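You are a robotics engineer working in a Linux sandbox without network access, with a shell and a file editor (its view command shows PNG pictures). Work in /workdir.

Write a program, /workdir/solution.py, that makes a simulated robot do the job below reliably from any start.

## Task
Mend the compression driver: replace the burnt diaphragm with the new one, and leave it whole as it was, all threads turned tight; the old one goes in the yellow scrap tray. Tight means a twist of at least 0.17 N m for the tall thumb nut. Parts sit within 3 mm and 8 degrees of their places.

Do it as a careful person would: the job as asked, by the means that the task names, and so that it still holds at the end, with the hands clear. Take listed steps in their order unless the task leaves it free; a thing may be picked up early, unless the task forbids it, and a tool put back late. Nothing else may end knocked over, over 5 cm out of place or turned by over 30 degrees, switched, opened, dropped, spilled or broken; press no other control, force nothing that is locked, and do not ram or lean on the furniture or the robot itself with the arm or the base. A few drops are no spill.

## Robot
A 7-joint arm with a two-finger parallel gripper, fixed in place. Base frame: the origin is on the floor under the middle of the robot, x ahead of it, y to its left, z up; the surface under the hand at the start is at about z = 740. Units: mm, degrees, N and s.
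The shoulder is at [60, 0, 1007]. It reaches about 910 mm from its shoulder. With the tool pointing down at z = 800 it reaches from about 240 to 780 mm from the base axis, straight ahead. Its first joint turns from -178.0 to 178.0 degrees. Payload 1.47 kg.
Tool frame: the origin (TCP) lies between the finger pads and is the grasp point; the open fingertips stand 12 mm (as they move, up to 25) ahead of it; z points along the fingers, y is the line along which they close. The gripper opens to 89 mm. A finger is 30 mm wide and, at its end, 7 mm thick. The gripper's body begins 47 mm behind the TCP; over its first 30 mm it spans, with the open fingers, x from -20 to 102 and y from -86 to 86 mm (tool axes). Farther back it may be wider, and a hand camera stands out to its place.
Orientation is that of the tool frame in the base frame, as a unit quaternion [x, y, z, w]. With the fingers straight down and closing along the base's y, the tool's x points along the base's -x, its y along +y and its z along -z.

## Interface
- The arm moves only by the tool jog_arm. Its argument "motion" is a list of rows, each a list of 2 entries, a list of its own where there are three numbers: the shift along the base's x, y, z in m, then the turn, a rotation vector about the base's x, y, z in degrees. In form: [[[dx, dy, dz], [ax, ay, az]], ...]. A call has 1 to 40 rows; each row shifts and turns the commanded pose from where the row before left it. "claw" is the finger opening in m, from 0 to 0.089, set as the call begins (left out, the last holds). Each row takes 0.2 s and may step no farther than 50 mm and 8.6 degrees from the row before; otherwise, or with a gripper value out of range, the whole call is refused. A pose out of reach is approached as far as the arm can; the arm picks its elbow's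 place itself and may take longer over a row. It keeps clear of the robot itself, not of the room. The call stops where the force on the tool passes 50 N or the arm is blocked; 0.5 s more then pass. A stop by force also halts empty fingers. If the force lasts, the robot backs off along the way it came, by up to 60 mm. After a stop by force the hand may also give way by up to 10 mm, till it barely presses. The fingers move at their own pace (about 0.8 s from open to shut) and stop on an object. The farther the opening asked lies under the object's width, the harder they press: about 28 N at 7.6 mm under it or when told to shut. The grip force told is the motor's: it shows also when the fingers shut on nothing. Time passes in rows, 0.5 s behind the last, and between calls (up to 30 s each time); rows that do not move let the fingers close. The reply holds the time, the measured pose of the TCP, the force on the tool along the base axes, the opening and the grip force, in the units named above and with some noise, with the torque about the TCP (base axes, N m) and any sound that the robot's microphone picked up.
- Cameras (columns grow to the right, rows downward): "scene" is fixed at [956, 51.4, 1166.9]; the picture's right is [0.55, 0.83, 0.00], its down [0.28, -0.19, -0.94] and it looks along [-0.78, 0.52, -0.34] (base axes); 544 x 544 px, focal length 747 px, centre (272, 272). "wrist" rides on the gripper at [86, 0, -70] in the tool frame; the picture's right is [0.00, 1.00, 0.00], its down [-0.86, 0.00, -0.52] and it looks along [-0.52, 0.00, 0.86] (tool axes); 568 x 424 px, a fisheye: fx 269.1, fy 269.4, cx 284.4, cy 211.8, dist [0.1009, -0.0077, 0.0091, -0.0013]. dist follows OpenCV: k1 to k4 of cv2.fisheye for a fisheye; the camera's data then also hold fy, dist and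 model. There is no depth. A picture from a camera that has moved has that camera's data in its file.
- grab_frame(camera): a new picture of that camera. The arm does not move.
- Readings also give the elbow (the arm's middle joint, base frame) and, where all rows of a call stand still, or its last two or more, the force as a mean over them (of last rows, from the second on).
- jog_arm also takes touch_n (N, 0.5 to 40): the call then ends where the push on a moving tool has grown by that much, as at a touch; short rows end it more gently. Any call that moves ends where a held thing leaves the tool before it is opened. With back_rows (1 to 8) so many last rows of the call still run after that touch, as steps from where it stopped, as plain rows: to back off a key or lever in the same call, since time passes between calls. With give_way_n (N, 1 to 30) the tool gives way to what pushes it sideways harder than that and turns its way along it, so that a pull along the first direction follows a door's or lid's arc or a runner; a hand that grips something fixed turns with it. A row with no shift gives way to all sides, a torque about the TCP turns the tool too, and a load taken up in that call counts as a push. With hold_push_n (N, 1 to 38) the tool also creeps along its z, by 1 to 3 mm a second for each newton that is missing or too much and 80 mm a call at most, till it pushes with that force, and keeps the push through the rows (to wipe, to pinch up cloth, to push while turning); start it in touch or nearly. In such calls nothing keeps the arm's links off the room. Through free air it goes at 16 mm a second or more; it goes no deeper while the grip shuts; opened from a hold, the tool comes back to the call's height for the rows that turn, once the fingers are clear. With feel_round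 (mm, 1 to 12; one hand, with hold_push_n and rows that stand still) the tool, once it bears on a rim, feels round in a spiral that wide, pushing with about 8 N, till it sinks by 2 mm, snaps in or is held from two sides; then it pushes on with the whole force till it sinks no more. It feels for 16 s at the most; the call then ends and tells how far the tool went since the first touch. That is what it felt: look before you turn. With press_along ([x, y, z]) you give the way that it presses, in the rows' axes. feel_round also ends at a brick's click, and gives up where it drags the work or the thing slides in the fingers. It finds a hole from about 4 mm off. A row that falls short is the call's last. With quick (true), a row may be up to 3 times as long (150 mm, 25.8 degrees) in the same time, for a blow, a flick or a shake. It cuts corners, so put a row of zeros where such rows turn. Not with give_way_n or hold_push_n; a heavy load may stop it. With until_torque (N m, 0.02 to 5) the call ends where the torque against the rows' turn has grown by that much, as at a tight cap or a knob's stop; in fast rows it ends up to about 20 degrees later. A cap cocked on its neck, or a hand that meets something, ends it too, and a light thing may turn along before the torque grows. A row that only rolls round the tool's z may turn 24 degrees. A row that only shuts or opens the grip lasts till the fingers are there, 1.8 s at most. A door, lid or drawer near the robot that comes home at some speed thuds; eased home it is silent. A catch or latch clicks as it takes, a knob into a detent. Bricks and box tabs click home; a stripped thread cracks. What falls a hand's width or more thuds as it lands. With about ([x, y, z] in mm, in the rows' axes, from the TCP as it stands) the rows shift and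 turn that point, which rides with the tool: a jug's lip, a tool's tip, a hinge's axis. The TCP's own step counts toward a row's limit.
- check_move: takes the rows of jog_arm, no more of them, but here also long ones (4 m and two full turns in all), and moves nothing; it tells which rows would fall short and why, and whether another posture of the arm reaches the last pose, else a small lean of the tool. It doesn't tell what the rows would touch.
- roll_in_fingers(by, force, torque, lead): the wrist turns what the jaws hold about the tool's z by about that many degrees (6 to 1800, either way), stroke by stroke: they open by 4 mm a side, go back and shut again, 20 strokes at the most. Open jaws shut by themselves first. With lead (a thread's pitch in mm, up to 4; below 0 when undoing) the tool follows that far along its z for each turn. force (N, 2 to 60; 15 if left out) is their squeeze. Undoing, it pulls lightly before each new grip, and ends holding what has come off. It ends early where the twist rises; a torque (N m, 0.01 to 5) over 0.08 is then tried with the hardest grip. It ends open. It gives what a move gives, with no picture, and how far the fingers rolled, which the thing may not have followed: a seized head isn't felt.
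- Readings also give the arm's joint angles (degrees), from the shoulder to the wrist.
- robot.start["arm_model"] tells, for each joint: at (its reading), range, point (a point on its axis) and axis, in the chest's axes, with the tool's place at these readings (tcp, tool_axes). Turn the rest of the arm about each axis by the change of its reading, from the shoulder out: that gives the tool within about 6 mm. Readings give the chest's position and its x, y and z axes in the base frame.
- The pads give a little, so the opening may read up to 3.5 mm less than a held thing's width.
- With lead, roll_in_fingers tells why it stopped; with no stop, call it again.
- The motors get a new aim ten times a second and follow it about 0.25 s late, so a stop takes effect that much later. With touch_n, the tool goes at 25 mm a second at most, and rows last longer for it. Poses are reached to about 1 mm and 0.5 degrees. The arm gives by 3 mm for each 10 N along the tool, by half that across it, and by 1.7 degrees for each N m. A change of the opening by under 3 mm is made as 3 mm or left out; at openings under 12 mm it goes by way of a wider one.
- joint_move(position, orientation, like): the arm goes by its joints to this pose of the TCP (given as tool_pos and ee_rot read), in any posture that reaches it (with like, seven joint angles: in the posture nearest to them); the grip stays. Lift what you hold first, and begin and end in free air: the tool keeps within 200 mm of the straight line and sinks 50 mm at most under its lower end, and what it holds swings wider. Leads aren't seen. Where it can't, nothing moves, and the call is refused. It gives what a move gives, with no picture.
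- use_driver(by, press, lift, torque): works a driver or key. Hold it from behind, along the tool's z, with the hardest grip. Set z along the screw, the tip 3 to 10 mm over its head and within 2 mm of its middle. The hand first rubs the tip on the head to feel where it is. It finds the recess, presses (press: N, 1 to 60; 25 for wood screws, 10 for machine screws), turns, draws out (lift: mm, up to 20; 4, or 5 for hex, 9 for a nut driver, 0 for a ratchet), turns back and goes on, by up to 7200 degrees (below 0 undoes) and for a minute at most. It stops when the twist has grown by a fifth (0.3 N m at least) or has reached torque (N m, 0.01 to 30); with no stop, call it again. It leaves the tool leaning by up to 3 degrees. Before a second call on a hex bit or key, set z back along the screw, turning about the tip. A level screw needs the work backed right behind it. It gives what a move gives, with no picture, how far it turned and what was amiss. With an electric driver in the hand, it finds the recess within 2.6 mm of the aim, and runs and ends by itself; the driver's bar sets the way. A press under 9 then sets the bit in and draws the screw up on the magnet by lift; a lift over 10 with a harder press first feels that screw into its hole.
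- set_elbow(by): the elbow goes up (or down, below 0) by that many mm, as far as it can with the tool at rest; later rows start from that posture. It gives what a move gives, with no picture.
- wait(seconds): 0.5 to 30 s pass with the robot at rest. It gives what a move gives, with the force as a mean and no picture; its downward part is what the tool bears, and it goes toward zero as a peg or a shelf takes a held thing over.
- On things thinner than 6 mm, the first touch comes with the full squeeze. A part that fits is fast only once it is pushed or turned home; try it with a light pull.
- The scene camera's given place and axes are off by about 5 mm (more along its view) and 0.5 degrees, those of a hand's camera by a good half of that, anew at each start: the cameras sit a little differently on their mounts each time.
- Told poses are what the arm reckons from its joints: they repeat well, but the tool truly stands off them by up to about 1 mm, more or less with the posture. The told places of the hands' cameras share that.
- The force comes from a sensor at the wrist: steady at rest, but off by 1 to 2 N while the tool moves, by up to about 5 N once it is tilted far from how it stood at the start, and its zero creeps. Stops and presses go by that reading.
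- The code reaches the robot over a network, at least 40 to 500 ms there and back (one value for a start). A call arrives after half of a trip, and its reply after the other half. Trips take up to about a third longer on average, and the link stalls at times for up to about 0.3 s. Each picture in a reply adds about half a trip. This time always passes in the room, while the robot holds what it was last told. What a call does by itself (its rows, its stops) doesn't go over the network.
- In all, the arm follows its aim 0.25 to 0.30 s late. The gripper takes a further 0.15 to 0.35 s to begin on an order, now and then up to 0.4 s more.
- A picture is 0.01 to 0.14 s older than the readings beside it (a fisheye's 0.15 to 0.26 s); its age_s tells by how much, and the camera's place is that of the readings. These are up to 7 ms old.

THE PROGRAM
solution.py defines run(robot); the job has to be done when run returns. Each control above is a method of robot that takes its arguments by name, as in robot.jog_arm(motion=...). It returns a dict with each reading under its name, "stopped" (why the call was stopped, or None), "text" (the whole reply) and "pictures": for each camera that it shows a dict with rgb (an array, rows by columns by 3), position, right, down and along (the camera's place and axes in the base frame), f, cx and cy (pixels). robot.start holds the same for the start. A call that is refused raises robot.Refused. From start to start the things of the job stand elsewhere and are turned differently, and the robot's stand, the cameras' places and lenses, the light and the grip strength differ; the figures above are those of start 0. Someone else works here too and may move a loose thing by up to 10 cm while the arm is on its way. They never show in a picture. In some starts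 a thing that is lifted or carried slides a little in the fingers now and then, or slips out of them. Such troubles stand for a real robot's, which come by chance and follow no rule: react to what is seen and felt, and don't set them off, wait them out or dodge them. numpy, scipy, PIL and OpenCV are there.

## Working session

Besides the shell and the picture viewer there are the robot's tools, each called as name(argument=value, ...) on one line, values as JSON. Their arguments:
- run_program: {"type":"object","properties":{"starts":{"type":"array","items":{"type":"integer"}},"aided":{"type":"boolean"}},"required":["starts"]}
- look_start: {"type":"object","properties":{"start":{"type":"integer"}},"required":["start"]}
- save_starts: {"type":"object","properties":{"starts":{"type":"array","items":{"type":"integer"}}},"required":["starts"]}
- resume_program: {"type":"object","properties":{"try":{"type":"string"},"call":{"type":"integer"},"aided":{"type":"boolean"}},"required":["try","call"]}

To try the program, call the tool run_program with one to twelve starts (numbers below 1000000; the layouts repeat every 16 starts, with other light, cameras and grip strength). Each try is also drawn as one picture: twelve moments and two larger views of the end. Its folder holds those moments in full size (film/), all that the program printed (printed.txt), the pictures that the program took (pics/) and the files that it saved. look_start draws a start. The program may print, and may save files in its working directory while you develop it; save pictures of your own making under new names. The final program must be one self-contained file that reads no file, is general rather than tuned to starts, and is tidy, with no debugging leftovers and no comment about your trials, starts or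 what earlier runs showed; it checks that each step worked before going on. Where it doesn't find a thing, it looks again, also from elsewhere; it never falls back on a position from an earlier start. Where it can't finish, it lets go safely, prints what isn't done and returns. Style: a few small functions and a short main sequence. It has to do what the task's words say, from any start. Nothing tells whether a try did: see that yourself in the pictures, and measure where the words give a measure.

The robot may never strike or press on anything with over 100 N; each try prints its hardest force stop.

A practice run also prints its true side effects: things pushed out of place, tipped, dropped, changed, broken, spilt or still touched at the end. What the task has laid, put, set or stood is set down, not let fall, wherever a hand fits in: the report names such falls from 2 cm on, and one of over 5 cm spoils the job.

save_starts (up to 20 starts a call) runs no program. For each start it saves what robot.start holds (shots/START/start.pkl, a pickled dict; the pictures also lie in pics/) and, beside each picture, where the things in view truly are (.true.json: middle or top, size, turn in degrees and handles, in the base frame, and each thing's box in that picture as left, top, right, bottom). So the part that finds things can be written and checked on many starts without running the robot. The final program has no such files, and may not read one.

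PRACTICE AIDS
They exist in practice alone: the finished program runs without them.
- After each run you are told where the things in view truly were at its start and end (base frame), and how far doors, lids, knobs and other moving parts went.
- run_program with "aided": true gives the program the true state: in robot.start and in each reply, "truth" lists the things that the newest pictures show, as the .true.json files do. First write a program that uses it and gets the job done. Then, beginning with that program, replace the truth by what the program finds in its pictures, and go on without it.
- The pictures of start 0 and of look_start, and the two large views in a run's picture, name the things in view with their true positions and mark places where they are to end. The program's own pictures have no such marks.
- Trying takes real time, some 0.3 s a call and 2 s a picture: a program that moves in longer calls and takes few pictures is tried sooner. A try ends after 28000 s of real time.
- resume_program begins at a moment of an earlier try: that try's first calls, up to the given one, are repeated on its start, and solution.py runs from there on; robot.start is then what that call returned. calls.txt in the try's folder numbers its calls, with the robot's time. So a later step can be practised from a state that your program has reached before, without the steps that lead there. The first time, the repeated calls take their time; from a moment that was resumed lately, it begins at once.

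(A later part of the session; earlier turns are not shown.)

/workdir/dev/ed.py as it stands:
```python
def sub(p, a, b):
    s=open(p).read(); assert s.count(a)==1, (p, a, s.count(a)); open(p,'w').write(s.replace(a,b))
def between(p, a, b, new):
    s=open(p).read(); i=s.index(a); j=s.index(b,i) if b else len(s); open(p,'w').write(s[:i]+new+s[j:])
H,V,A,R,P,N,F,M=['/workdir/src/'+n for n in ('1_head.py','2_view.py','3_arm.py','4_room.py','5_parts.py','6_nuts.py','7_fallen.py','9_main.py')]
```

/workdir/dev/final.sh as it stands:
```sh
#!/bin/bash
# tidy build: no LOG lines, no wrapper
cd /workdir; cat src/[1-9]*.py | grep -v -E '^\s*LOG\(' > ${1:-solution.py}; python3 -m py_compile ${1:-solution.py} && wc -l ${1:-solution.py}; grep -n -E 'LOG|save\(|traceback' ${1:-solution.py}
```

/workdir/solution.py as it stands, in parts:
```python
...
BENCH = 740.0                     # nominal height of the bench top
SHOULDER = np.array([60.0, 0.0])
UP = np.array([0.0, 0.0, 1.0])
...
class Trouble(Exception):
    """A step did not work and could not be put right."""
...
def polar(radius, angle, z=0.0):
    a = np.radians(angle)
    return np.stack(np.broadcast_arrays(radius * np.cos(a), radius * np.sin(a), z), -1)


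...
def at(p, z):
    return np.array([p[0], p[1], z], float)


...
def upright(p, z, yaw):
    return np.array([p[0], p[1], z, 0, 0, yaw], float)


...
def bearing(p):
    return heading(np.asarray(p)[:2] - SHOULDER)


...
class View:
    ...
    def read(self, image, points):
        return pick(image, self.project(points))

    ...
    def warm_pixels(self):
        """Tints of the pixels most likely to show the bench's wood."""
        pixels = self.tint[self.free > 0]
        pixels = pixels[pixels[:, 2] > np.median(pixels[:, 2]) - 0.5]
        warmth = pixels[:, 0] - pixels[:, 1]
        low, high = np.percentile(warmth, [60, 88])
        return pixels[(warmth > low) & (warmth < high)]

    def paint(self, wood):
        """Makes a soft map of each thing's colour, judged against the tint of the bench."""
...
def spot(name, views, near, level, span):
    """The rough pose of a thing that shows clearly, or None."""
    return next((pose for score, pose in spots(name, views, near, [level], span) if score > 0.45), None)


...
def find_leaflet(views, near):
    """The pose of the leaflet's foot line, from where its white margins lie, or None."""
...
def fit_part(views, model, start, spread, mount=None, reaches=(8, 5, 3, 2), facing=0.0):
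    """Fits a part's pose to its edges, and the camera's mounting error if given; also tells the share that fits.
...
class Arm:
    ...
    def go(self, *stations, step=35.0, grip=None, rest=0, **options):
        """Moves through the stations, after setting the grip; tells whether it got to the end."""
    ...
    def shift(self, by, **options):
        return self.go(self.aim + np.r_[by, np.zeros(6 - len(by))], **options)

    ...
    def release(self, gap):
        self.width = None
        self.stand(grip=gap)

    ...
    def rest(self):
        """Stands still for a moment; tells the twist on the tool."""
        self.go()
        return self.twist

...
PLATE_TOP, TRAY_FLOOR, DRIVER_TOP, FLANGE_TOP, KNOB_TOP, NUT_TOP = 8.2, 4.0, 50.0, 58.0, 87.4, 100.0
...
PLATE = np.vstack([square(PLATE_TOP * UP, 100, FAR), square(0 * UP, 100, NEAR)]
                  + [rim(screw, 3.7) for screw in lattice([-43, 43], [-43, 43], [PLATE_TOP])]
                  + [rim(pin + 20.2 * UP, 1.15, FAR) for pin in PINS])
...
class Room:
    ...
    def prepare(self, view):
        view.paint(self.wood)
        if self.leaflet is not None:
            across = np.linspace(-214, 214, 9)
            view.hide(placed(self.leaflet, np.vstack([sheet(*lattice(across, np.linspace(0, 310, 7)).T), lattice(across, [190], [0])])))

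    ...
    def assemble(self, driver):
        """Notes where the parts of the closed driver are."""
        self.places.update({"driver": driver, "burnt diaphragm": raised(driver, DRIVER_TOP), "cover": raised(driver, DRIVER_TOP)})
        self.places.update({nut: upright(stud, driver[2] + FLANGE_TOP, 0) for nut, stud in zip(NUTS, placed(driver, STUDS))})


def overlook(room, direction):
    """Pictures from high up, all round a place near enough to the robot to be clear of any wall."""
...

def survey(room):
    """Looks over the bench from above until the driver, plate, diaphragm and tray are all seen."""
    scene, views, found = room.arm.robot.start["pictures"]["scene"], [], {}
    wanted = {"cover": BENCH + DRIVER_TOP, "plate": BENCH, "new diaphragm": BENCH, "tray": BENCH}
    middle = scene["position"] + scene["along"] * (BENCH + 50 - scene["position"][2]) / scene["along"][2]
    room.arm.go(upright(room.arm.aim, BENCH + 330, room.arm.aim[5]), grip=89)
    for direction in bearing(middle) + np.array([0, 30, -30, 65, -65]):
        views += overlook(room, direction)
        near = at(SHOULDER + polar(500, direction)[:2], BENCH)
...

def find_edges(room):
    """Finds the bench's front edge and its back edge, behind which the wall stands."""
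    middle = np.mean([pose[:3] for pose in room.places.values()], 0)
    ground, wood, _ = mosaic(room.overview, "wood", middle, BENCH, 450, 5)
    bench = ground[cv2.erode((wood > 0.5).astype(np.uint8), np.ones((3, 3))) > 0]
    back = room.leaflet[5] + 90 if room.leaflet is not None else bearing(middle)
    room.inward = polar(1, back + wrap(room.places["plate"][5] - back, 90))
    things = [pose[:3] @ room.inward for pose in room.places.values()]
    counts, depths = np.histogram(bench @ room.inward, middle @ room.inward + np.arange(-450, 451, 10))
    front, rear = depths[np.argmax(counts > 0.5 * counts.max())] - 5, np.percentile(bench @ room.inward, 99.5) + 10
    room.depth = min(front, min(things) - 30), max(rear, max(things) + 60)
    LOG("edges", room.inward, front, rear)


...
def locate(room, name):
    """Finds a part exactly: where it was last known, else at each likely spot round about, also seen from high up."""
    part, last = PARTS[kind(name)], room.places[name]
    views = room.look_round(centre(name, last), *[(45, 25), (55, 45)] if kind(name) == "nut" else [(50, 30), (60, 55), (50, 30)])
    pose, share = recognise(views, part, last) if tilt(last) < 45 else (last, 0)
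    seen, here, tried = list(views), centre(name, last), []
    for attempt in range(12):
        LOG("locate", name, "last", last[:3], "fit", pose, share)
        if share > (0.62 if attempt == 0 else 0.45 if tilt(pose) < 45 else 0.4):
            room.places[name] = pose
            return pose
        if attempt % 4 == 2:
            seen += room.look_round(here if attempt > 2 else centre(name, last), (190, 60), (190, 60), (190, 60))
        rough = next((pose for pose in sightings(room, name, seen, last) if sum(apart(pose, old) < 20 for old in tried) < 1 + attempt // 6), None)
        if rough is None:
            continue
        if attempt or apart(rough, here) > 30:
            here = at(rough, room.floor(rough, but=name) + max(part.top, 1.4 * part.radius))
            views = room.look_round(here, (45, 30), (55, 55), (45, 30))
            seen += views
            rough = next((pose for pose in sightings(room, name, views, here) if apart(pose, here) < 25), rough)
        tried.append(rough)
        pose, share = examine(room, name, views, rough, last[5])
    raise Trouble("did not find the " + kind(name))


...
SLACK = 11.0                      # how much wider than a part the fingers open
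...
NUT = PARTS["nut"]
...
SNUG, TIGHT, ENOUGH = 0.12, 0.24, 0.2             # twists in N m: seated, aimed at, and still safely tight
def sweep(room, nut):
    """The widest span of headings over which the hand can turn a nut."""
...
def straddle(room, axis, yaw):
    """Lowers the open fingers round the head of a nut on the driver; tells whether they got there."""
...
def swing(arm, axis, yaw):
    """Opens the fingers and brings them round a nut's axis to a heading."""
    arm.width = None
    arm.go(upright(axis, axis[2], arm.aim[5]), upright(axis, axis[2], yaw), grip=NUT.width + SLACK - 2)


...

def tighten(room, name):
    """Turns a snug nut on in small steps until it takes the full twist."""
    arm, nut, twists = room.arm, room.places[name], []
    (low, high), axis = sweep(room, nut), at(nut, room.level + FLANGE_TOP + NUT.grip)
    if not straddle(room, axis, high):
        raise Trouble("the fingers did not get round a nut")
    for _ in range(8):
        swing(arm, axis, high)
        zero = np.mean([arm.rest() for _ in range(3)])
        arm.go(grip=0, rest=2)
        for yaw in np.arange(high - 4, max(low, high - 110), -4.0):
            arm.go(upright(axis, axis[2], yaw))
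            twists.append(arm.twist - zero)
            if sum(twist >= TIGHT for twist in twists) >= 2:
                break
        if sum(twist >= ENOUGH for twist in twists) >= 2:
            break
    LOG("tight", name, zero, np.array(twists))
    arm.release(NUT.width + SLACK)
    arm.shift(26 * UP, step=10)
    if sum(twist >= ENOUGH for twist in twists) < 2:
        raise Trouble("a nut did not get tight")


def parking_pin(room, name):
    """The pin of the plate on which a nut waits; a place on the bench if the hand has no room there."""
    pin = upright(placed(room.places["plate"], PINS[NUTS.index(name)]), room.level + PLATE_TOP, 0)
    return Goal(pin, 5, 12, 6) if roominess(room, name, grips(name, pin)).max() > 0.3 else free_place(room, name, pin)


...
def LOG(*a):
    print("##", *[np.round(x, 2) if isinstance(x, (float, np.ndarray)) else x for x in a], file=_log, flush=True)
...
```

```bash
cd /workdir && cat > /tmp/e6.py <<'EOF'
exec(open('/workdir/dev/ed.py').read())
sub(P, """    for attempt in range(12):
        pose = locate(room, name)""", """    for _ in range(12):
        pose = locate(room, name)""")
between(N, "def tighten(room, name):", "def parking_pin(", '''def twist_on(arm, axis, start, end):
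    """Turns a nut in small steps until it takes the full twist; tells the most that it bore at two of them."""
    swing(arm, axis, start)
    zero, twists = np.mean([arm.rest() for _ in range(3)]), [0, 0]
    arm.go(grip=0, rest=2)
    for yaw in np.arange(start - 4, end, -4.0):
        arm.go(upright(axis, axis[2], yaw))
        twists = sorted(twists + [arm.twist - zero])
        if twists[-2] >= TIGHT:
            break
    LOG("tight nut 0", zero, np.array(twists))
    return twists[-2]


def tighten(room, name):
    """Turns a snug nut on until it is tight."""
    arm, nut = room.arm, room.places[name]
    (low, high), axis = sweep(room, nut), at(nut, room.level + FLANGE_TOP + NUT.grip)
    if not straddle(room, axis, high):
        raise Trouble("the fingers did not get round a nut")
    for _ in range(8):
        twist = twist_on(arm, axis, high, max(low, high - 110))
        if twist >= ENOUGH:
            break
    arm.release(NUT.width + SLACK)
    arm.shift(26 * UP, step=10)
    if twist < ENOUGH:
        raise Trouble("a nut did not get tight")
    print(f"{name} is tight at {twist:.2f} N m")


''')
between(R, "def survey(room):", "def find_edges(room):", '''def search(room, wanted):
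    """Looks over the bench from above until all wanted things, each on its level, are seen; tells their rough poses."""
    scene, views, found = room.arm.robot.start["pictures"]["scene"], room.overview, dict.fromkeys(wanted)
    middle = scene["position"] + scene["along"] * (BENCH + 50 - scene["position"][2]) / scene["along"][2]
    for direction in bearing(middle) + np.array([0, 30, -30, 65, -65]):
        views += overlook(room, direction)
        near = at(SHOULDER + polar(500, direction)[:2], BENCH)
        if room.wood is None:
            room.wood = np.median(np.vstack([view.warm_pixels() for view in views]), 0)
        for view in views:
            view.paint(room.wood)
        room.leaflet = find_leaflet(views[-4:], near) if room.leaflet is None else room.leaflet
        for view in views:
            room.prepare(view)
        for name, level in wanted.items():
            found[name] = spot(name, views, near, level, 650) if found[name] is None else found[name]
        missing = [name for name in wanted if found[name] is None]
        if room.leaflet is not None and not missing:
            break
    if missing:
        raise Trouble("did not find the " + " or the ".join(missing))
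    return found


def survey(room):
    """Notes roughly where the things of the job, the leaflet and the bench's edges are."""
    room.arm.go(upright(room.arm.aim, BENCH + 330, room.arm.aim[5]), grip=89)
    room.places = search(room, {"cover": BENCH + DRIVER_TOP, "plate": BENCH, "new diaphragm": BENCH, "tray": BENCH})
    room.assemble(upright(room.places["cover"], BENCH, 0))
    stand = spot("stand", room.overview, room.places["plate"], BENCH, 300)
    if stand is not None:
        room.places["stand"] = stand
    room.places["plate"], _ = fit_part(room.overview, PLATE, room.places["plate"], [10, 10, 0.01, 0.01, 0.01, 8])
    find_edges(room)


''')
EOF
python3 /tmp/e6.py && dev/final.sh; grep -n -E '^.{121,}$' solution.py; head -12 runs/030_start150/calls.txt | cut -c1-200; sed -n '530,720p' solution.py
```

```text
1460 solution.py
1 1.4 s jog_arm
2 3.8 s jog_arm
3 4.6 s jog_arm
4 5.6 s jog_arm
5 5.7 s grab_frame
6 7.1 s jog_arm
7 8.1 s jog_arm
8 8.2 s grab_frame
9 9.9 s jog_arm
10 10.9 s jog_arm
11 11.0 s grab_frame
12 12.4 s jog_arm
    def photograph(self, mount):
        self.stand()
        picture = self.robot.grab_frame(camera="wrist")["pictures"]["wrist"]
        return View(picture, self.pos, self.axes, self.gap, mount)


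# ---------------------------------------------------------------- the things

STUDS = polar(46.65, [45, 135, 225, 315])         # in the driver's frame
PINS = polar(38.9, [45, 135, 225, 315])           # in the parking plate's frame
PLATE_TOP, TRAY_FLOOR, DRIVER_TOP, FLANGE_TOP, KNOB_TOP, NUT_TOP = 8.2, 4.0, 50.0, 58.0, 87.4, 100.0
NUTS = ["nut 1", "nut 2", "nut 3", "nut 4"]

NUT_HEAD = np.vstack([rim(41.9 * UP, 12.5, FAR), rim(29.6 * UP, 12.5, NEAR), rim(41.8 * UP, 2.6)])
CLOSED_DRIVER = np.vstack([NUT_HEAD + np.r_[stud + FLANGE_TOP * UP, 0, 0, 0, 0] for stud in STUDS]
                          + [rim(57.6 * UP, 57.2, FAR), rim(73.1 * UP, 33)])
PLATE = np.vstack([square(PLATE_TOP * UP, 100, FAR), square(0 * UP, 100, NEAR)]
                  + [rim(screw, 3.7) for screw in lattice([-43, 43], [-43, 43], [PLATE_TOP])]
                  + [rim(pin + 20.2 * UP, 1.15, FAR) for pin in PINS])
LOCATING_PINS = np.vstack([rim(polar(22.6, angle, 56), 1.3) for angle in (90, 270)])

# Edges that show at any turn, edges that tell the turn, the turn after which it looks the same;
# the least tilt that pictures can tell; its radius and height; the TCP's height and the opening when it is held.
Part = namedtuple("Part", "outline marks period wobble radius top grip width")
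DIAPHRAGM = Part(
    outline=np.vstack([rim(8.9 * UP, 27.85, FAR), rim(9.3 * UP, 27.5, NEAR), rim(0.7 * UP, 27.7, NEAR),
                       rim(9.9 * UP, 18, NEAR)]),
    marks=np.vstack([rim(polar(22.87, angle, 8.9), 2.1) for angle in (90, 270)]
                    + [square(polar(22.8, angle, 10), 6.2) for angle in (0, 180)]),
    period=180, wobble=2.5, radius=28, top=10, grip=24.2, width=55.3)
COVER = Part(
    outline=np.vstack([rim(8.3 * UP, 56.8, FAR), rim(0 * UP, 56.8, NEAR), rim(22.9 * UP, 32.9), rim(36.3 * UP, 17.85)]),
    marks=np.vstack([rim(stud + 8.3 * UP, 3.8) for stud in STUDS]),
    period=90, wobble=1.5, radius=57, top=23, grip=48.6, width=36.0)
NUT = Part(
    outline=np.vstack([NUT_HEAD, rim(41.2 * UP, 11.8, NEAR), rim(0 * UP, 5.8, NEAR)]),
    marks=None, period=None, wobble=5, radius=12.5, top=42, grip=55.0, width=24.8)
DRIVER = Part(
    outline=rim(DRIVER_TOP * UP, 58.4),
    marks=np.vstack([rim(stud + 66.9 * UP, 1.5, FAR) for stud in STUDS]),
    period=90, wobble=9, radius=60, top=50, grip=None, width=None)
PARTS = {"new diaphragm": DIAPHRAGM, "burnt diaphragm": DIAPHRAGM, "cover": COVER, "nut": NUT, "driver": DRIVER}


def edges(part):
    return part.outline if part.marks is None else np.vstack([part.outline, part.marks])


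def posts_at(points, radius, top):
    return [[p[0], p[1], top, radius] for p in points]


# each thing as upright cylinders: x, y, top, radius
POSTS = {
    "driver": [[0, 0, DRIVER_TOP, 60]] + posts_at(STUDS, 2.5, 67),
    "cover": [[0, 0, 8.3, 57], [0, 0, 23, 33], [0, 0, 37.4, 18]],
    "new diaphragm": [[0, 0, 10, 28], [0, 0, 16, 14]],
    "burnt diaphragm": [[0, 0, 10, 28], [0, 0, 16, 14]],
    "nut": [[0, 0, 42, 12.5]],
    "stand": [[0, 0, 11, 22]],
    "plate": posts_at(lattice(*[np.linspace(-42, 42, 8)] * 2), 9, PLATE_TOP) + posts_at(PINS, 2, 20.2),
    "tray": (posts_at(lattice([-63, 63], np.linspace(-53, 53, 16)), 4, 29)
             + posts_at(lattice(np.linspace(-63, 63, 18), [-53, 53]), 4, 29)),
}


def hand_points(gap):
    """Points on the outside of the hand, with z up from the TCP."""
    inner, tip = gap / 2, fingertip(gap)
    boxes = [([-15, 15], [inner, inner + 7], [-tip]),                 # fingertip
             ([-17, 17], [inner, inner + 14], [13 - tip, 15]),        # finger
             ([-12, 12], [inner, inner + 22], [20]),                  # hinge
             ([-10, 10], [inner, 53 + 0.4 * gap], [45, 65]),          # knuckle
             ([-28, 28], [0, 52], [47]),                              # palm
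             ([-38, 38], [0, 54], [110, 170]),                        # body
             ([-58, -40], [0, 16], [82, 127]),                        # box on its back
             ([75, 108], [0, 16], [66, 100]),                         # camera
             ([-45, 45], [0, 45], [230, 290])]                        # wrist
    half = np.vstack([lattice(np.linspace(*x, 5), np.linspace(*y, 3), z) for x, y, z in boxes])
    return np.vstack([half, half * [1, -1, 1]])


# ---------------------------------------------------------------- the room

MARGIN = 10.0                                     # kept between the hand and the leaflet or wall
BERTH, LOW_BERTH = 22.0, 12.0                     # kept from all things on the way, with an empty hand and with a load


class Room:
    """What is known of the bench, and moves that keep clear of all that stands on it."""

    def __init__(self, arm):
        self.arm, self.mount, self.level = arm, np.zeros(6), BENCH
        self.wood, self.leaflet, self.overview = None, None, []
        self.inward, self.depth = None, None      # the way across the bench; its front edge and the wall along that way
        self.places = {}                          # the pose of each thing that is not in the hand
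        self.held, self.hold = None, None         # the part in the hand, and its pose there

    def load(self):
        return PARTS[kind(self.held)] if self.arm.width else None

    def look(self):
        view = self.arm.photograph(self.mount)
        if self.wood is not None:
            self.prepare(view)
        return view

    def prepare(self, view):
        view.paint(self.wood)
        if self.leaflet is not None:
            across = np.linspace(-214, 214, 9)
            face, foot = sheet(*lattice(across, np.linspace(0, 310, 7)).T), lattice(across, [190], [0])
            view.hide(placed(self.leaflet, np.vstack([face, foot])))

    def floor(self, p, but=None):
        """The height of what a part would stand on at a point."""
        posts = self.posts(but)
        return posts[(apart(posts, p) < posts[:, 3]) & (posts[:, 3] > 5), 2].max()

    def posts(self, but=None):
        """The bench and the things on it as rows of x, y, top and radius."""
        shapes = [(pose, np.array(POSTS[kind(name)], float)) for name, pose in self.places.items() if name != but]
        things = [np.c_[placed(pose, shape[:, :3]), shape[:, 3]] for pose, shape in shapes]
        return np.vstack([[0, 0, self.level, 2000]] + things)

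    def body(self, gap):
        """Points on the hand at this opening, and on the part that it holds."""
        load = [placed(self.hold, self.load().outline[::3, :3])] if self.load() else []
        return np.vstack([hand_points(gap)] + load)

    def clearance(self, poses, points):
        """How far these points of the hand stay from the leaflet and the wall at each pose."""
        points = np.array([placed(pose, points) for pose in poses])
        least = np.full(len(poses), 500.0)
        if self.leaflet is not None:
            x, y, z = np.moveaxis((points - self.leaflet[:3]) @ frame(self.leaflet), 2, 0)
            outside = np.stack([abs(x) - 210, np.max([0.5 * z - 0.866 * y, z - 265, y - 193], 0)])
            least = (np.linalg.norm(np.maximum(outside, 0), axis=0) + np.minimum(outside.max(0), 0)).min(1)
        if self.depth is not None:
            least = np.minimum(least, (self.depth[1] - points @ self.inward).min(1))
        return least

    def space(self, poses, points, above, but=None):
        """How far, sideways, these points of the hand stay from all that reaches up to them."""
        posts, least = self.posts(but), []
        for pose in poses:
            hand = placed(pose, points)
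            hand = hand[hand[:, 2] < posts[:, 2].max() + above, None]
            gaps = np.where(hand[..., 2] < posts[:, 2] + above, apart(hand, posts) - posts[:, 3], 99)
            least.append(gaps.min(initial=99))
        return np.array(least)

    def path(self, route, points):
        """Poses in short steps along a route, each high enough for these points to pass over all that is near.

        A load goes slowly and no higher than it must, so that it would not fall far.
        """
        step, berth = (14, LOW_BERTH) if self.load() else (25, BERTH)
        poses, posts = route[:1], self.posts()
        for a, b in zip(route, route[1:]):
            count = max(apart(a, b) / step, np.linalg.norm((b - a)[3:]) / 7, 1)
            poses = np.vstack([poses, np.linspace(a, b, 1 + math.ceil(count))[1:]])
        posts[0, 2] += 6
        lacks = [np.where(apart(hand, posts) < posts[:, 3] + berth, posts[:, 2] + berth - hand[..., 2], -999).max()
                 for hand in (placed(pose, points[points[:, 2] < 130])[:, None] for pose in poses)]
        steps = abs(np.arange(len(poses)) - np.arange(len(poses))[:, None])
        lowest = (poses[:, 2] + lacks - 20 * np.maximum(steps - 1, 0)).max(1)
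        poses[:, 2] = lowest if self.load() else np.maximum(lowest, poses[:, 2])
        return poses

    def routes(self, start, goal, points):
        """Paths clear of the leaflet and the wall, with any load over the bench; the lowest and straightest first."""
        routes = [[start, goal], [start, np.r_[start[:3], goal[3:]], goal], [start, np.r_[goal[:3], start[3:]], goal]]
        depths, inward = np.array([start[:3], goal[:3]]) @ self.inward, np.r_[self.inward, 0, 0, 0]
        for away in (20, 50, 90, 140):
            corners = np.array([start, goal]) - np.outer(depths - depths.min() + away - 15, inward)
            routes += [[start, (start + goal) / 2 - 1.5 * away * inward, goal], [start, *corners, goal]]
        paths = cache(lambda k: self.path(routes[k], points))
        for floor, k in product((0, 120, 170, 240), range(len(routes))):
            poses = np.maximum(paths(k), np.r_[-np.inf, -np.inf, self.level + floor, [-np.inf] * 3])
            wrist = 175 - abs(poses[:, 5] - [bearing(pose) for pose in poses])
            inside = poses[:, :3] @ self.inward - self.depth[0] if self.load() else np.full(len(poses), 99)
            needs = ((self.clearance(poses, points), 25), (apart(poses, SHOULDER), 240), (wrist, 15), (inside, 70))
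            if all(has.min() >= min(need, has[0] - 3, has[-1] - 3) for has, need in needs):
                yield [*poses, goal]
        yield [np.r_[pose[:2], self.level + 360, pose[3:]] for pose in (start, goal)] + [goal]

    def follow(self, goal, grip=None):
        """Goes by the first route that the arm can take; tells whether there is one."""
        arm = self.arm
        route = next(filter(arm.reaches, self.routes(arm.aim, goal, self.body(max(arm.gap, grip or 0)))), None)
```

run_program(starts=[144,145,146,147,148,149,151,152,153,154,155,156])

```text
start 144: the program ran to its end; ended at 1594 s after 786 calls; force stops 0; side effects: none; picture: runs/031_start144/film.png
truly, at the start (base frame, mm): compression driver middle [332.0, 519.0, 773.0], turned -48.0 degrees; new diaphragm middle [144.0, 495.0, 748.0], turned 69.0 degrees; driver cover middle [332.0, 519.0, 809.0], turned -48.0 degrees; tall thumb nut middle [285.0, 521.0, 819.0], turned -48.0 degrees; tall thumb nut middle [329.0, 472.0, 819.0], turned -48.0 degrees; tall thumb nut middle [378.0, 516.0, 819.0], turned -48.0 degrees; tall thumb nut middle [334.0, 566.0, 819.0], turned -48.0 degrees; yellow scrap tray top [505.0, 472.0, 744.0], turned 0.0 degrees; leaflet middle [12.0, 649.0, 873.0], turned 0.0 degrees; scrap tray middle [505.0, 472.0, 754.0], turned 0.0 degrees
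truly, at the end (base frame, mm): compression driver middle [332.0, 519.0, 773.0], turned -48.0 degrees; driver cover middle [332.0, 519.0, 809.0], turned -48.0 degrees; tall thumb nut middle [285.0, 521.0, 819.0], turned 64.0 degrees; tall thumb nut middle [329.0, 472.0, 819.0], turned 58.0 degrees; tall thumb nut middle [378.0, 516.0, 819.0], turned 169.0 degrees; tall thumb nut middle [334.0, 565.0, 819.0], turned 58.0 degrees; burnt diaphragm middle [500.0, 476.0, 752.0], turned -120.0 degrees; yellow scrap tray top [505.0, 472.0, 744.0], turned 0.0 degrees; scrap tray middle [505.0, 472.0, 754.0], turned 0.0 degrees; leaflet middle [12.0, 649.0, 873.0], turned 0.0 degrees
truly, parts that move: electric cross screwdriver shaft turns from 0 (shut) to 360 (open) degrees: -0 at the start, -0 to -0 on the way, -0 at the end; way bar (green end pushed in: it drives in; red: o slides from -5 (shut) to 5 (open) mm: 5 at the start, 5 to 5 on the way, 5 at the end
nut 1 is tight at 0.27 N m
nut 3 is tight at 0.26 N m
nut 2 is tight at 0.25 N m
nut 4 is tight at 0.25 N m
the driver is mended

start 145: the program ran to its end; ended at 1659 s after 772 calls; force stops 0; side effects: none; picture: runs/031_start145/film.png
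truly, at the start (base frame, mm): compression driver middle [152.0, 519.0, 773.0], turned 53.0 degrees; new diaphragm middle [-74.0, 483.0, 748.0], turned 60.0 degrees; driver cover middle [152.0, 519.0, 809.0], turned 53.0 degrees; tall thumb nut middle [158.0, 473.0, 819.0], turned 53.0 degrees; tall thumb nut middle [198.0, 526.0, 819.0], turned 53.0 degrees; tall thumb nut middle [145.0, 565.0, 819.0], turned 53.0 degrees; tall thumb nut middle [105.0, 513.0, 819.0], turned 53.0 degrees; yellow scrap tray top [355.0, 572.0, 744.0], turned 0.0 degrees
truly, at the end (base frame, mm): compression driver middle [152.0, 518.0, 773.0], turned 53.0 degrees; driver cover middle [152.0, 518.0, 809.0], turned 53.0 degrees; tall thumb nut middle [158.0, 472.0, 819.0], turned 165.0 degrees; tall thumb nut middle [198.0, 524.0, 819.0], turned -91.0 degrees; tall thumb nut middle [145.0, 564.0, 819.0], turned 166.0 degrees; tall thumb nut middle [105.0, 512.0, 819.0], turned 168.0 degrees; burnt diaphragm middle [351.0, 575.0, 752.0], turned 64.0 degrees; yellow scrap tray top [355.0, 572.0, 744.0], turned 0.0 degrees; scrap tray middle [355.0, 572.0, 754.0], turned 0.0 degrees; leaflet middle [-164.0, 737.0, 873.0], turned 2.0 degrees
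nut 1 is tight at 0.25 N m
nut 3 is tight at 0.24 N m
nut 2 is tight at 0.24 N m
nut 4 is tight at 0.30 N m
the driver is mended

start 146: the program ran to its end; ended at 1761 s after 885 calls; force stops 0; side effects: none; picture: runs/031_start146/film.png
truly, at the start (base frame, mm): compression driver middle [298.0, 506.0, 773.0], turned -17.0 degrees; new diaphragm middle [148.0, 299.0, 748.0], turned 24.0 degrees; driver cover middle [298.0, 506.0, 809.0], turned -17.0 degrees; tall thumb nut middle [257.0, 484.0, 819.0], turned -17.0 degrees; tall thumb nut middle [320.0, 465.0, 819.0], turned -17.0 degrees; tall thumb nut middle [339.0, 528.0, 819.0], turned -17.0 degrees; tall thumb nut middle [276.0, 547.0, 819.0], turned -17.0 degrees; yellow scrap tray top [455.0, 422.0, 744.0], turned 0.0 degrees; leaflet middle [-67.0, 532.0, 873.0], turned -1.0 degrees
truly, at the end (base frame, mm): compression driver middle [298.0, 506.0, 773.0], turned -17.0 degrees; driver cover middle [298.0, 506.0, 809.0], turned -18.0 degrees; tall thumb nut middle [257.0, 484.0, 819.0], turned -58.0 degrees; tall thumb nut middle [320.0, 464.0, 819.0], turned 93.0 degrees; tall thumb nut middle [339.0, 527.0, 819.0], turned 91.0 degrees; tall thumb nut middle [276.0, 547.0, 819.0], turned 101.0 degrees; burnt diaphragm middle [450.0, 425.0, 752.0], turned 65.0 degrees; yellow scrap tray top [455.0, 422.0, 744.0], turned 0.0 degrees; scrap tray middle [455.0, 422.0, 754.0], turned 0.0 degrees; leaflet middle [-67.0, 532.0, 873.0], turned -1.0 degrees
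truly, parts that move: way bar (green end pushed in: it drives in; red: o slides from -5 (shut) to 5 (open) mm: 5 at the start, 5 to 5 on the way, 5 at the end; electric cross screwdriver shaft turns from 0 (shut) to 360 (open) degrees: -0 at the start, -0 to -0 on the way, -0 at the end
nut 1 is tight at 0.29 N m
nut 3 is tight at 0.28 N m
nut 2 is tight at 0.25 N m
nut 4 is tight at 0.26 N m
the driver is mended

start 147: the program ran to its end; ended at 1612 s after 795 calls; force stops 0; side effects: none; picture: runs/031_start147/film.png
truly, at the start (base frame, mm): compression driver middle [315.0, -311.0, 773.0], turned -82.0 degrees; new diaphragm middle [381.0, 13.0, 754.0], turned -179.0 degrees; driver cover middle [315.0, -311.0, 809.0], turned -82.0 degrees; tall thumb nut middle [278.0, -283.0, 819.0], turned -82.0 degrees; tall thumb nut middle [288.0, -348.0, 819.0], turned -82.0 degrees; tall thumb nut middle [353.0, -339.0, 819.0], turned -82.0 degrees; tall thumb nut middle [343.0, -273.0, 819.0], turned -82.0 degrees; yellow scrap tray top [511.0, -261.0, 744.0], turned 176.0 degrees; brass thumb nut middle [210.0, -775.0, 747.0], turned 90.0 degrees; nylon clamp washer middle [285.0, -775.0, 744.0], turned 90.0 degrees
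truly, at the end (base frame, mm): compression driver middle [315.0, -310.0, 773.0], turned -82.0 degrees; driver cover middle [315.0, -310.0, 809.0], turned -81.0 degrees; tall thumb nut middle [277.0, -282.0, 819.0], turned 32.0 degrees; tall thumb nut middle [287.0, -347.0, 819.0], turned 31.0 degrees; tall thumb nut middle [352.0, -338.0, 819.0], turned 22.0 degrees; tall thumb nut middle [343.0, -272.0, 819.0], turned 30.0 degrees; burnt diaphragm middle [507.0, -263.0, 752.0], turned -80.0 degrees; yellow scrap tray top [511.0, -261.0, 744.0], turned 176.0 degrees; scrap tray middle [511.0, -261.0, 754.0], turned 176.0 degrees; leaflet middle [534.0, 41.0, 873.0], turned -88.0 degrees
truly, parts that move: way bar (green end pushed in: it drives in; red: o slides from -5 (shut) to 5 (open) mm: 5 at the start, 5 to 5 on the way, 5 at the end; electric cross screwdriver shaft turns from 0 (shut) to 360 (open) degrees: -0 at the start, -0 to -0 on the way, -0 at the end
nut 1 is tight at 0.25 N m
nut 3 is tight at 0.28 N m
nut 2 is tight at 0.24 N m
nut 4 is tight at 0.26 N m
the driver is mended

start 148: the program ran to its end; ended at 1711 s after 832 calls; force stops 0; side effects: none; picture: runs/031_start148/film.png
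truly, at the start (base frame, mm): compression driver middle [187.0, 662.0, 773.0], turned -7.0 degrees; new diaphragm middle [-13.0, 496.0, 754.0], turned 107.0 degrees; driver cover middle [187.0, 662.0, 809.0], turned -7.0 degrees; tall thumb nut middle [150.0, 634.0, 819.0], turned -7.0 degrees; tall thumb nut middle [216.0, 626.0, 819.0], turned -7.0 degrees; tall thumb nut middle [224.0, 691.0, 819.0], turned -7.0 degrees; tall thumb nut middle [158.0, 699.0, 819.0], turned -7.0 degrees; yellow scrap tray top [405.0, 572.0, 744.0], turned 0.0 degrees; leaflet middle [-115.0, 743.0, 873.0], turned 0.0 degrees
truly, at the end (base frame, mm): compression driver middle [187.0, 662.0, 773.0], turned -7.0 degrees; driver cover middle [187.0, 662.0, 809.0], turned -7.0 degrees; tall thumb nut middle [150.0, 633.0, 819.0], turned 82.0 degrees; tall thumb nut middle [216.0, 625.0, 819.0], turned -154.0 degrees; tall thumb nut middle [224.0, 691.0, 819.0], turned 105.0 degrees; tall thumb nut middle [159.0, 699.0, 819.0], turned -77.0 degrees; burnt diaphragm middle [400.0, 574.0, 752.0], turned 65.0 degrees; yellow scrap tray top [405.0, 572.0, 744.0], turned 0.0 degrees; leaflet middle [-115.0, 743.0, 873.0], turned 0.0 degrees; scrap tray middle [405.0, 572.0, 754.0], turned 0.0 degrees
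truly, parts that move: way bar (green end pushed in: it drives in; red: o slides from -5 (shut) to 5 (open) mm: 5 at the start, 5 to 5 on the way, 5 at the end; electric cross screwdriver shaft turns from 0 (shut) to 360 (open) degrees: -0 at the start, -0 to -0 on the way, -0 at the end
nut 1 is tight at 0.29 N m
nut 3 is tight at 0.24 N m
nut 2 is tight at 0.24 N m
nut 4 is tight at 0.27 N m
the driver is mended

start 149: the program ran to its end; ended at 1962 s after 984 calls; force stops 0; side effects: none; picture: runs/031_start149/film.png
truly, at the start (base frame, mm): compression driver middle [213.0, 492.0, 773.0], turned -8.0 degrees; new diaphragm middle [29.0, 507.0, 755.0], turned -130.0 degrees; driver cover middle [213.0, 492.0, 809.0], turned -8.0 degrees; tall thumb nut middle [176.0, 464.0, 819.0], turned -8.0 degrees; tall thumb nut middle [241.0, 455.0, 819.0], turned -8.0 degrees; tall thumb nut middle [251.0, 520.0, 819.0], turned -8.0 degrees; tall thumb nut middle [185.0, 529.0, 819.0], turned -8.0 degrees; yellow scrap tray top [340.0, 649.0, 744.0], turned 82.0 degrees; scrap tray middle [340.0, 649.0, 754.0], turned 82.0 degrees
truly, at the end (base frame, mm): compression driver middle [206.0, 488.0, 773.0], turned -6.0 degrees; driver cover middle [206.0, 488.0, 809.0], turned -6.0 degrees; tall thumb nut middle [170.0, 459.0, 819.0], turned -173.0 degrees; tall thumb nut middle [235.0, 452.0, 819.0], turned 118.0 degrees; tall thumb nut middle [242.0, 518.0, 819.0], turned -128.0 degrees; tall thumb nut middle [177.0, 525.0, 819.0], turned 123.0 degrees; burnt diaphragm middle [338.0, 652.0, 752.0], turned 164.0 degrees; yellow scrap tray top [340.0, 649.0, 744.0], turned 82.0 degrees; scrap tray middle [340.0, 649.0, 754.0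], turned 82.0 degrees; leaflet middle [-19.0, 720.0, 873.0], turned 2.0 degrees
truly, parts that move: electric cross screwdriver shaft turns from 0 (shut) to 360 (open) degrees: -0 at the start, -0 to -0 on the way, -0 at the end; way bar (green end pushed in: it drives in; red: o slides from -5 (shut) to 5 (open) mm: 5 at the start, 5 to 5 on the way, 5 at the end
the nut slipped from the fingers
the nut slipped from the fingers
the nut slipped from the fingers
the nut slipped from the fingers
the nut slipped from the fingers
the nut slipped from the fingers
the nut slipped from the fingers
the nut slipped from the fingers
the nut slipped from the fingers
the nut slipped from the fingers
stopped: could not bring the nut to its place; not done: screw on nut 1, tighten nut 1, tighten nut 3, tighten nut 2, tighten nut 4

start 151: the program ran to its end; ended at 1663 s after 822 calls; force stops 0; side effects: none; picture: runs/031_start151/film.png
truly, at the start (base frame, mm): compression driver middle [220.0, 564.0, 773.0], turned -18.0 degrees; new diaphragm middle [-55.0, 374.0, 753.0], turned 0.0 degrees; driver cover middle [220.0, 564.0, 809.0], turned -18.0 degrees; tall thumb nut middle [178.0, 543.0, 819.0], turned -18.0 degrees; tall thumb nut middle [241.0, 522.0, 819.0], turned -18.0 degrees; tall thumb nut middle [261.0, 585.0, 819.0], turned -18.0 degrees; tall thumb nut middle [199.0, 606.0, 819.0], turned -18.0 degrees; yellow scrap tray top [405.0, 472.0, 744.0], turned 0.0 degrees; scrap tray middle [405.0, 472.0, 754.0], turned 0.0 degrees; leaflet middle [-119.0, 590.0, 873.0], turned 0.0 degrees
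truly, at the end (base frame, mm): compression driver middle [219.0, 563.0, 773.0], turned -18.0 degrees; driver cover middle [220.0, 563.0, 809.0], turned -18.0 degrees; tall thumb nut middle [178.0, 542.0, 819.0], turned -4.0 degrees; tall thumb nut middle [240.0, 522.0, 819.0], turned -162.0 degrees; tall thumb nut middle [261.0, 584.0, 819.0], turned 100.0 degrees; tall thumb nut middle [198.0, 605.0, 819.0], turned -14.0 degrees; burnt diaphragm middle [403.0, 475.0, 752.0], turned -40.0 degrees; yellow scrap tray top [405.0, 472.0, 744.0], turned 0.0 degrees; scrap tray middle [405.0, 472.0, 754.0], turned 0.0 degrees; leaflet middle [-119.0, 590.0, 873.0], turned 0.0 degrees
truly, parts that move: way bar (green end pushed in: it drives in; red: o slides from -5 (shut) to 5 (open) mm: 5 at the start, 5 to 5 on the way, 5 at the end; electric cross screwdriver shaft turns from 0 (shut) to 360 (open) degrees: -0 at the start, -0 to -0 on the way, -0 at the end
nut 1 is tight at 0.24 N m
nut 3 is tight at 0.26 N m
nut 2 is tight at 0.29 N m
nut 4 is tight at 0.25 N m
the driver is mended

start 152: the program ran to its end; ended at 1669 s after 836 calls; force stops 0; side effects: none; picture: runs/031_start152/film.png
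truly, at the start (base frame, mm): compression driver middle [330.0, -279.0, 773.0], turned -80.0 degrees; new diaphragm middle [347.0, -19.0, 754.0], turned 133.0 degrees; driver cover middle [330.0, -279.0, 809.0], turned -80.0 degrees; tall thumb nut middle [292.0, -252.0, 819.0], turned -80.0 degrees; tall thumb nut middle [303.0, -317.0, 819.0], turned -80.0 degrees; tall thumb nut middle [368.0, -306.0, 819.0], turned -80.0 degrees; tall thumb nut middle [357.0, -241.0, 819.0], turned -80.0 degrees; yellow scrap tray top [372.0, -455.0, 744.0], turned -90.0 degrees; leaflet middle [508.0, 37.0, 873.0], turned -89.0 degrees
truly, at the end (base frame, mm): compression driver middle [329.0, -279.0, 773.0], turned -81.0 degrees; driver cover middle [330.0, -279.0, 809.0], turned -81.0 degrees; tall thumb nut middle [292.0, -252.0, 819.0], turned 27.0 degrees; tall thumb nut middle [302.0, -317.0, 819.0], turned 20.0 degrees; tall thumb nut middle [367.0, -306.0, 819.0], turned 28.0 degrees; tall thumb nut middle [357.0, -241.0, 819.0], turned 31.0 degrees; burnt diaphragm middle [375.0, -451.0, 752.0], turned -120.0 degrees; yellow scrap tray top [372.0, -455.0, 744.0], turned -90.0 degrees; scrap tray middle [372.0, -455.0, 754.0], turned -90.0 degrees; leaflet middle [508.0, 37.0, 873.0], turned -89.0 degrees
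nut 1 is tight at 0.25 N m
nut 3 is tight at 0.24 N m
nut 2 is tight at 0.24 N m
nut 4 is tight at 0.24 N m
the driver is mended

start 153: the program ran to its end; ended at 1652 s after 779 calls; force stops 0; side effects: none; picture: runs/031_start153/film.png
truly, at the start (base frame, mm): compression driver middle [316.0, 471.0, 773.0], turned -30.0 degrees; new diaphragm middle [49.0, 494.0, 752.0], turned -133.0 degrees; driver cover middle [316.0, 471.0, 809.0], turned -30.0 degrees; tall thumb nut middle [271.0, 459.0, 819.0], turned -30.0 degrees; tall thumb nut middle [328.0, 426.0, 819.0], turned -30.0 degrees; tall thumb nut middle [361.0, 483.0, 819.0], turned -30.0 degrees; tall thumb nut middle [304.0, 516.0, 819.0], turned -30.0 degrees; yellow scrap tray top [505.0, 472.0, 744.0], turned 0.0 degrees; leaflet middle [-15.0, 643.0, 873.0], turned 0.0 degrees
truly, at the end (base frame, mm): compression driver middle [316.0, 470.0, 773.0], turned -30.0 degrees; driver cover middle [316.0, 470.0, 809.0], turned -30.0 degrees; tall thumb nut middle [271.0, 458.0, 819.0], turned 76.0 degrees; tall thumb nut middle [329.0, 425.0, 819.0], turned 79.0 degrees; tall thumb nut middle [361.0, 483.0, 819.0], turned -169.0 degrees; tall thumb nut middle [304.0, 515.0, 819.0], turned 71.0 degrees; burnt diaphragm middle [501.0, 475.0, 752.0], turned -36.0 degrees; yellow scrap tray top [505.0, 472.0, 744.0], turned 0.0 degrees; scrap tray middle [505.0, 472.0, 754.0], turned 0.0 degrees; leaflet middle [-15.0, 643.0, 873.0], turned 0.0 degrees
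truly, parts that move: electric cross screwdriver shaft turns from 0 (shut) to 360 (open) degrees: -0 at the start, -0 to -0 on the way, -0 at the end; way bar (green end pushed in: it drives in; red: o slides from -5 (shut) to 5 (open) mm: 5 at the start, 5 to 5 on the way, 5 at the end
nut 1 is tight at 0.30 N m
nut 3 is tight at 0.26 N m
nut 2 is tight at 0.30 N m
nut 4 is tight at 0.26 N m
the driver is mended

start 154: the program ran to its end; ended at 1836 s after 842 calls; force stops 0; side effects: none; picture: runs/031_start154/film.png
truly, at the start (base frame, mm): compression driver middle [376.0, 569.0, 773.0], turned -11.0 degrees; new diaphragm middle [174.0, 297.0, 748.0], turned -142.0 degrees; driver cover middle [376.0, 569.0, 809.0], turned -11.0 degrees; tall thumb nut middle [337.0, 544.0, 819.0], turned -11.0 degrees; tall thumb nut middle [402.0, 531.0, 819.0], turned -11.0 degrees; tall thumb nut middle [415.0, 595.0, 819.0], turned -11.0 degrees; tall thumb nut middle [350.0, 608.0, 819.0], turned -11.0 degrees; yellow scrap tray top [505.0, 422.0, 744.0], turned 0.0 degrees; scrap tray middle [505.0, 422.0, 754.0], turned 0.0 degrees
truly, at the end (base frame, mm): compression driver middle [376.0, 569.0, 773.0], turned -11.0 degrees; driver cover middle [376.0, 569.0, 809.0], turned -12.0 degrees; tall thumb nut middle [-53.0, 354.0, 769.0], turned 36.0 degrees; tall thumb nut middle [2.0, 354.0, 769.0], turned 30.0 degrees; tall thumb nut middle [415.0, 595.0, 819.0], turned 99.0 degrees; tall thumb nut middle [-9.0, 375.0, 759.0], turned -48.0 degrees; burnt diaphragm middle [500.0, 426.0, 752.0], turned -115.0 degrees; yellow scrap tray top [505.0, 422.0, 744.0], turned 0.0 degrees; electric cross screwdriver middle [-367.0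, 299.0, 899.0], turned 0.0 degrees; way bar (green end pushed in: it drives in; red: o middle [-367.0, 294.0, 848.0], slid to 5.0 (shut -5.0, open 5.0); electric cross screwdriver shaft middle [-367.0, 300.0, 795.0], turned to -0.0 degrees (shut 0.0, open 360.0); leaflet middle [-20.0, 582.0, 873.0], turned 4.0 degrees; woofer screw middle [-345.0, 179.0, 756.0], turned 180.0 degrees; cross screwdriver middle [-451.0, 300.0, 841.0], turned 0.0 degrees; tool block middle [-410.0, 300.0, 775.0], turned 0.0 degrees; woofer screw middle [-345.0, 143.0, 756.0], turned 180.0 degrees
truly, parts that move: way bar (green end pushed in: it drives in; red: o slides from -5 (shut) to 5 (open) mm: 5 at the start, 5 to 5 on the way, 5 at the end; electric cross screwdriver shaft turns from 0 (shut) to 360 (open) degrees: -0 at the start, -0 to -0 on the way, -0 at the end
the nut slipped from the fingers
stopped: could not bring the nut to its place; not done: screw on nut 4, screw on nut 2, screw on nut 1, tighten nut 1, tighten nut 3, tighten nut 2, tighten nut 4

start 155: the program ran to its end; ended at 1732 s after 818 calls; force stops 0; side effects: none; picture: runs/031_start155/film.png
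truly, at the start (base frame, mm): compression driver middle [293.0, 479.0, 773.0], turned -20.0 degrees; new diaphragm middle [157.0, 416.0, 748.0], turned -92.0 degrees; driver cover middle [293.0, 479.0, 809.0], turned -20.0 degrees; tall thumb nut middle [251.0, 459.0, 819.0], turned -20.0 degrees; tall thumb nut middle [313.0, 436.0, 819.0], turned -20.0 degrees; tall thumb nut middle [336.0, 498.0, 819.0], turned -20.0 degrees; tall thumb nut middle [274.0, 521.0, 819.0], turned -20.0 degrees; yellow scrap tray top [505.0, 422.0, 744.0], turned 0.0 degrees
truly, at the end (base frame, mm): compression driver middle [293.0, 478.0, 773.0], turned -20.0 degrees; driver cover middle [293.0, 478.0, 809.0], turned -20.0 degrees; tall thumb nut middle [251.0, 459.0, 819.0], turned 78.0 degrees; tall thumb nut middle [313.0, 436.0, 819.0], turned -166.0 degrees; tall thumb nut middle [335.0, 498.0, 819.0], turned 86.0 degrees; tall thumb nut middle [273.0, 521.0, 819.0], turned 43.0 degrees; burnt diaphragm middle [500.0, 425.0, 752.0], turned 65.0 degrees; yellow scrap tray top [505.0, 422.0, 744.0], turned 0.0 degrees; leaflet middle [-12.0, 595.0, 873.0], turned 1.0 degrees; scrap tray middle [505.0, 422.0, 754.0], turned 0.0 degrees
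truly, parts that move: electric cross screwdriver shaft turns from 0 (shut) to 360 (open) degrees: -0 at the start, -0 to -0 on the way, -0 at the end; way bar (green end pushed in: it drives in; red: o slides from -5 (shut) to 5 (open) mm: 5 at the start, 5 to 5 on the way, 5 at the end
nut 1 is tight at 0.25 N m
nut 3 is tight at 0.26 N m
nut 2 is tight at 0.24 N m
nut 4 is tight at 0.25 N m
the driver is mended

start 156: the program ran to its end; ended at 1904 s after 1003 calls; force stops 0; side effects: none; picture: runs/031_start156/film.png
truly, at the start (base frame, mm): compression driver middle [233.0, 604.0, 773.0], turned 18.0 degrees; new diaphragm middle [124.0, 466.0, 748.0], turned 180.0 degrees; driver cover middle [233.0, 604.0, 809.0], turned 18.0 degrees; tall thumb nut middle [212.0, 563.0, 819.0], turned 18.0 degrees; tall thumb nut middle [275.0, 583.0, 819.0], turned 18.0 degrees; tall thumb nut middle [255.0, 646.0, 819.0], turned 18.0 degrees; tall thumb nut middle [192.0, 626.0, 819.0], turned 18.0 degrees; yellow scrap tray top [405.0, 472.0, 744.0], turned 0.0 degrees; leaflet middle [-85.0, 622.0, 873.0], turned 0.0 degrees; electric cross screwdriver middle [-467.0, 349.0, 899.0], turned 0.0 degrees; way bar (green end pushed in: it drives in; red: o middle [-467.0, 344.0, 848.0], slid to 5.0 (shut -5.0, open 5.0); cross screwdriver middle [-551.0, 350.0, 841.0], turned 0.0 degrees; tool block middle [-510.0, 350.0, 775.0], turned 0.0 degrees; woofer screw middle [-445.0, 229.0, 756.0], turned 180.0 degrees; woofer screw middle [-445.0, 193.0, 756.0], turned 180.0 degrees
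truly, at the end (base frame, mm): compression driver middle [233.0, 604.0, 773.0], turned 18.0 degrees; driver cover middle [234.0, 605.0, 809.0], turned 17.0 degrees; tall thumb nut middle [212.0, 563.0, 819.0], turned 10.0 degrees; tall thumb nut middle [275.0, 583.0, 819.0], turned -132.0 degrees; tall thumb nut middle [255.0, 646.0, 819.0], turned 1.0 degrees; tall thumb nut middle [192.0, 626.0, 819.0], turned -53.0 degrees; burnt diaphragm middle [401.0, 476.0, 752.0], turned -30.0 degrees; yellow scrap tray top [405.0, 472.0, 744.0], turned 0.0 degrees; leaflet middle [-85.0, 622.0, 873.0], turned 0.0 degrees; scrap tray middle [405.0, 472.0, 754.0], turned 0.0 degrees
truly, parts that move: way bar (green end pushed in: it drives in; red: o slides from -5 (shut) to 5 (open) mm: 5 at the start, 5 to 5 on the way, 5 at the end; electric cross screwdriver shaft turns from 0 (shut) to 360 (open) degrees: -0 at the start, -0 to -0 on the way, -0 at the end
nut 1 is tight at 0.25 N m
nut 3 is tight at 0.27 N m
nut 2 is tight at 0.25 N m
nut 4 is tight at 0.24 N m
the driver is mended
```

```bash
cd /workdir; ls runs/031_start149 runs/031_start149/pics | head -20; ls runs/031_start149/pics | wc -l; tail -60 runs/031_start149/calls.txt | cut -c1-150 | tr '\n' ';'; echo; ls runs/031_start154/pics | tail -70 | grep png | tr '\n' ' '; cat runs/031_start154/pics/$(ls runs/031_start154/pics | grep json | tail -1) | head -c 700
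```

```text
runs/031_start149:
calls.txt
film
film.png
pics
printed.txt
solution.py

runs/031_start149/pics:
000_scene.json
000_scene.png
000_wrist.json
000_wrist.png
005_wrist.json
005_wrist.png
009_wrist.json
009_wrist.png
012_wrist.json
012_wrist.png
016_wrist.json
272
925 1861.3 s jog_arm;926 1861.6 s check_move;927 1862.8 s jog_arm;928 1863.8 s jog_arm;929 1864.0 s check_move;930 1868.6 s jog_arm;931 1869.6 s jog_arm;932 1869.7 s grab_frame;933 1870.0 s check_move;934 1877.2 s jog_arm;935 1878.2 s jog_arm;936 1878.2 s grab_frame;937 1880.1 s check_move;938 1884.3 s jog_arm;939 1885.4 s jog_arm;940 1885.4 s grab_frame;941 1885.7 s check_move;942 1887.3 s jog_arm;943 1888.4 s jog_arm;944 1888.5 s grab_frame;945 1888.7 s check_move;946 1890.9 s jog_arm;947 1891.9 s jog_arm;948 1892.0 s grab_frame;949 1901.5 s check_move;950 1903.5 s jog_arm;951 1904.5 s jog_arm;952 1904.5 s grab_frame;953 1904.8 s check_move;954 1908.6 s jog_arm;955 1909.6 s jog_arm;956 1909.7 s grab_frame;957 1910.0 s check_move;958 1913.8 s jog_arm;959 1914.8 s jog_arm;960 1914.8 s grab_frame;961 1925.1 s check_move;962 1926.9 s jog_arm;963 1927.9 s jog_arm;964 1928.0 s grab_frame;965 1928.2 s check_move;966 1931.8 s jog_arm;967 1932.9 s set_elbow;968 1933.9 s jog_arm;969 1935.2 s jog_arm;970 1936.4 s jog_arm;971 1938.8 s jog_arm;972 1941.0 s jog_arm;973 1943.2 s jog_arm;974 1944.0 s jog_arm;975 1944.2 s check_move;976 1948.0 s jog_arm;977 1949.1 s jog_arm;978 1950.3 s jog_arm;979 1953.3 s jog_arm;980 1955.3 s jog_arm;981 1957.3 s jog_arm;982 1958.2 s jog_arm;983 1960.2 s jog_arm;984 1961.6 s jog_arm;
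714_wrist.png 720_wrist.png 726_wrist.png 730_wrist.png 736_wrist.png 742_wrist.png 747_wrist.png 751_wrist.png 755_wrist.png 759_wrist.png 764_wrist.png 770_wrist.png 776_wrist.png 783_wrist.png 789_wrist.png 795_wrist.png 801_wrist.png 807_wrist.png 813_wrist.png 819_wrist.png 825_wrist.png 832_wrist.png 838_wrist.png 844_wrist.png 850_wrist.png 856_wrist.png 862_wrist.png 868_wrist.png 874_wrist.png 878_wrist.png 883_wrist.png 887_wrist.png 892_wrist.png 898_wrist.png 904_wrist.png {"position": [-140.5, 420.6, 910.4], "right": [0.9931, 0.1169, -0.0034], "down": [0.1016, -0.848, 0.5202], "along": [0.0579, -0.517, -0.8541], "f": 269.1, "cx": 284.4, "cy": 211.8, "fy": 269.4, "dist": [0.1009, -0.0077, 0.0091, -0.0013], "model": "fisheye", "age_s": 0.18}
```

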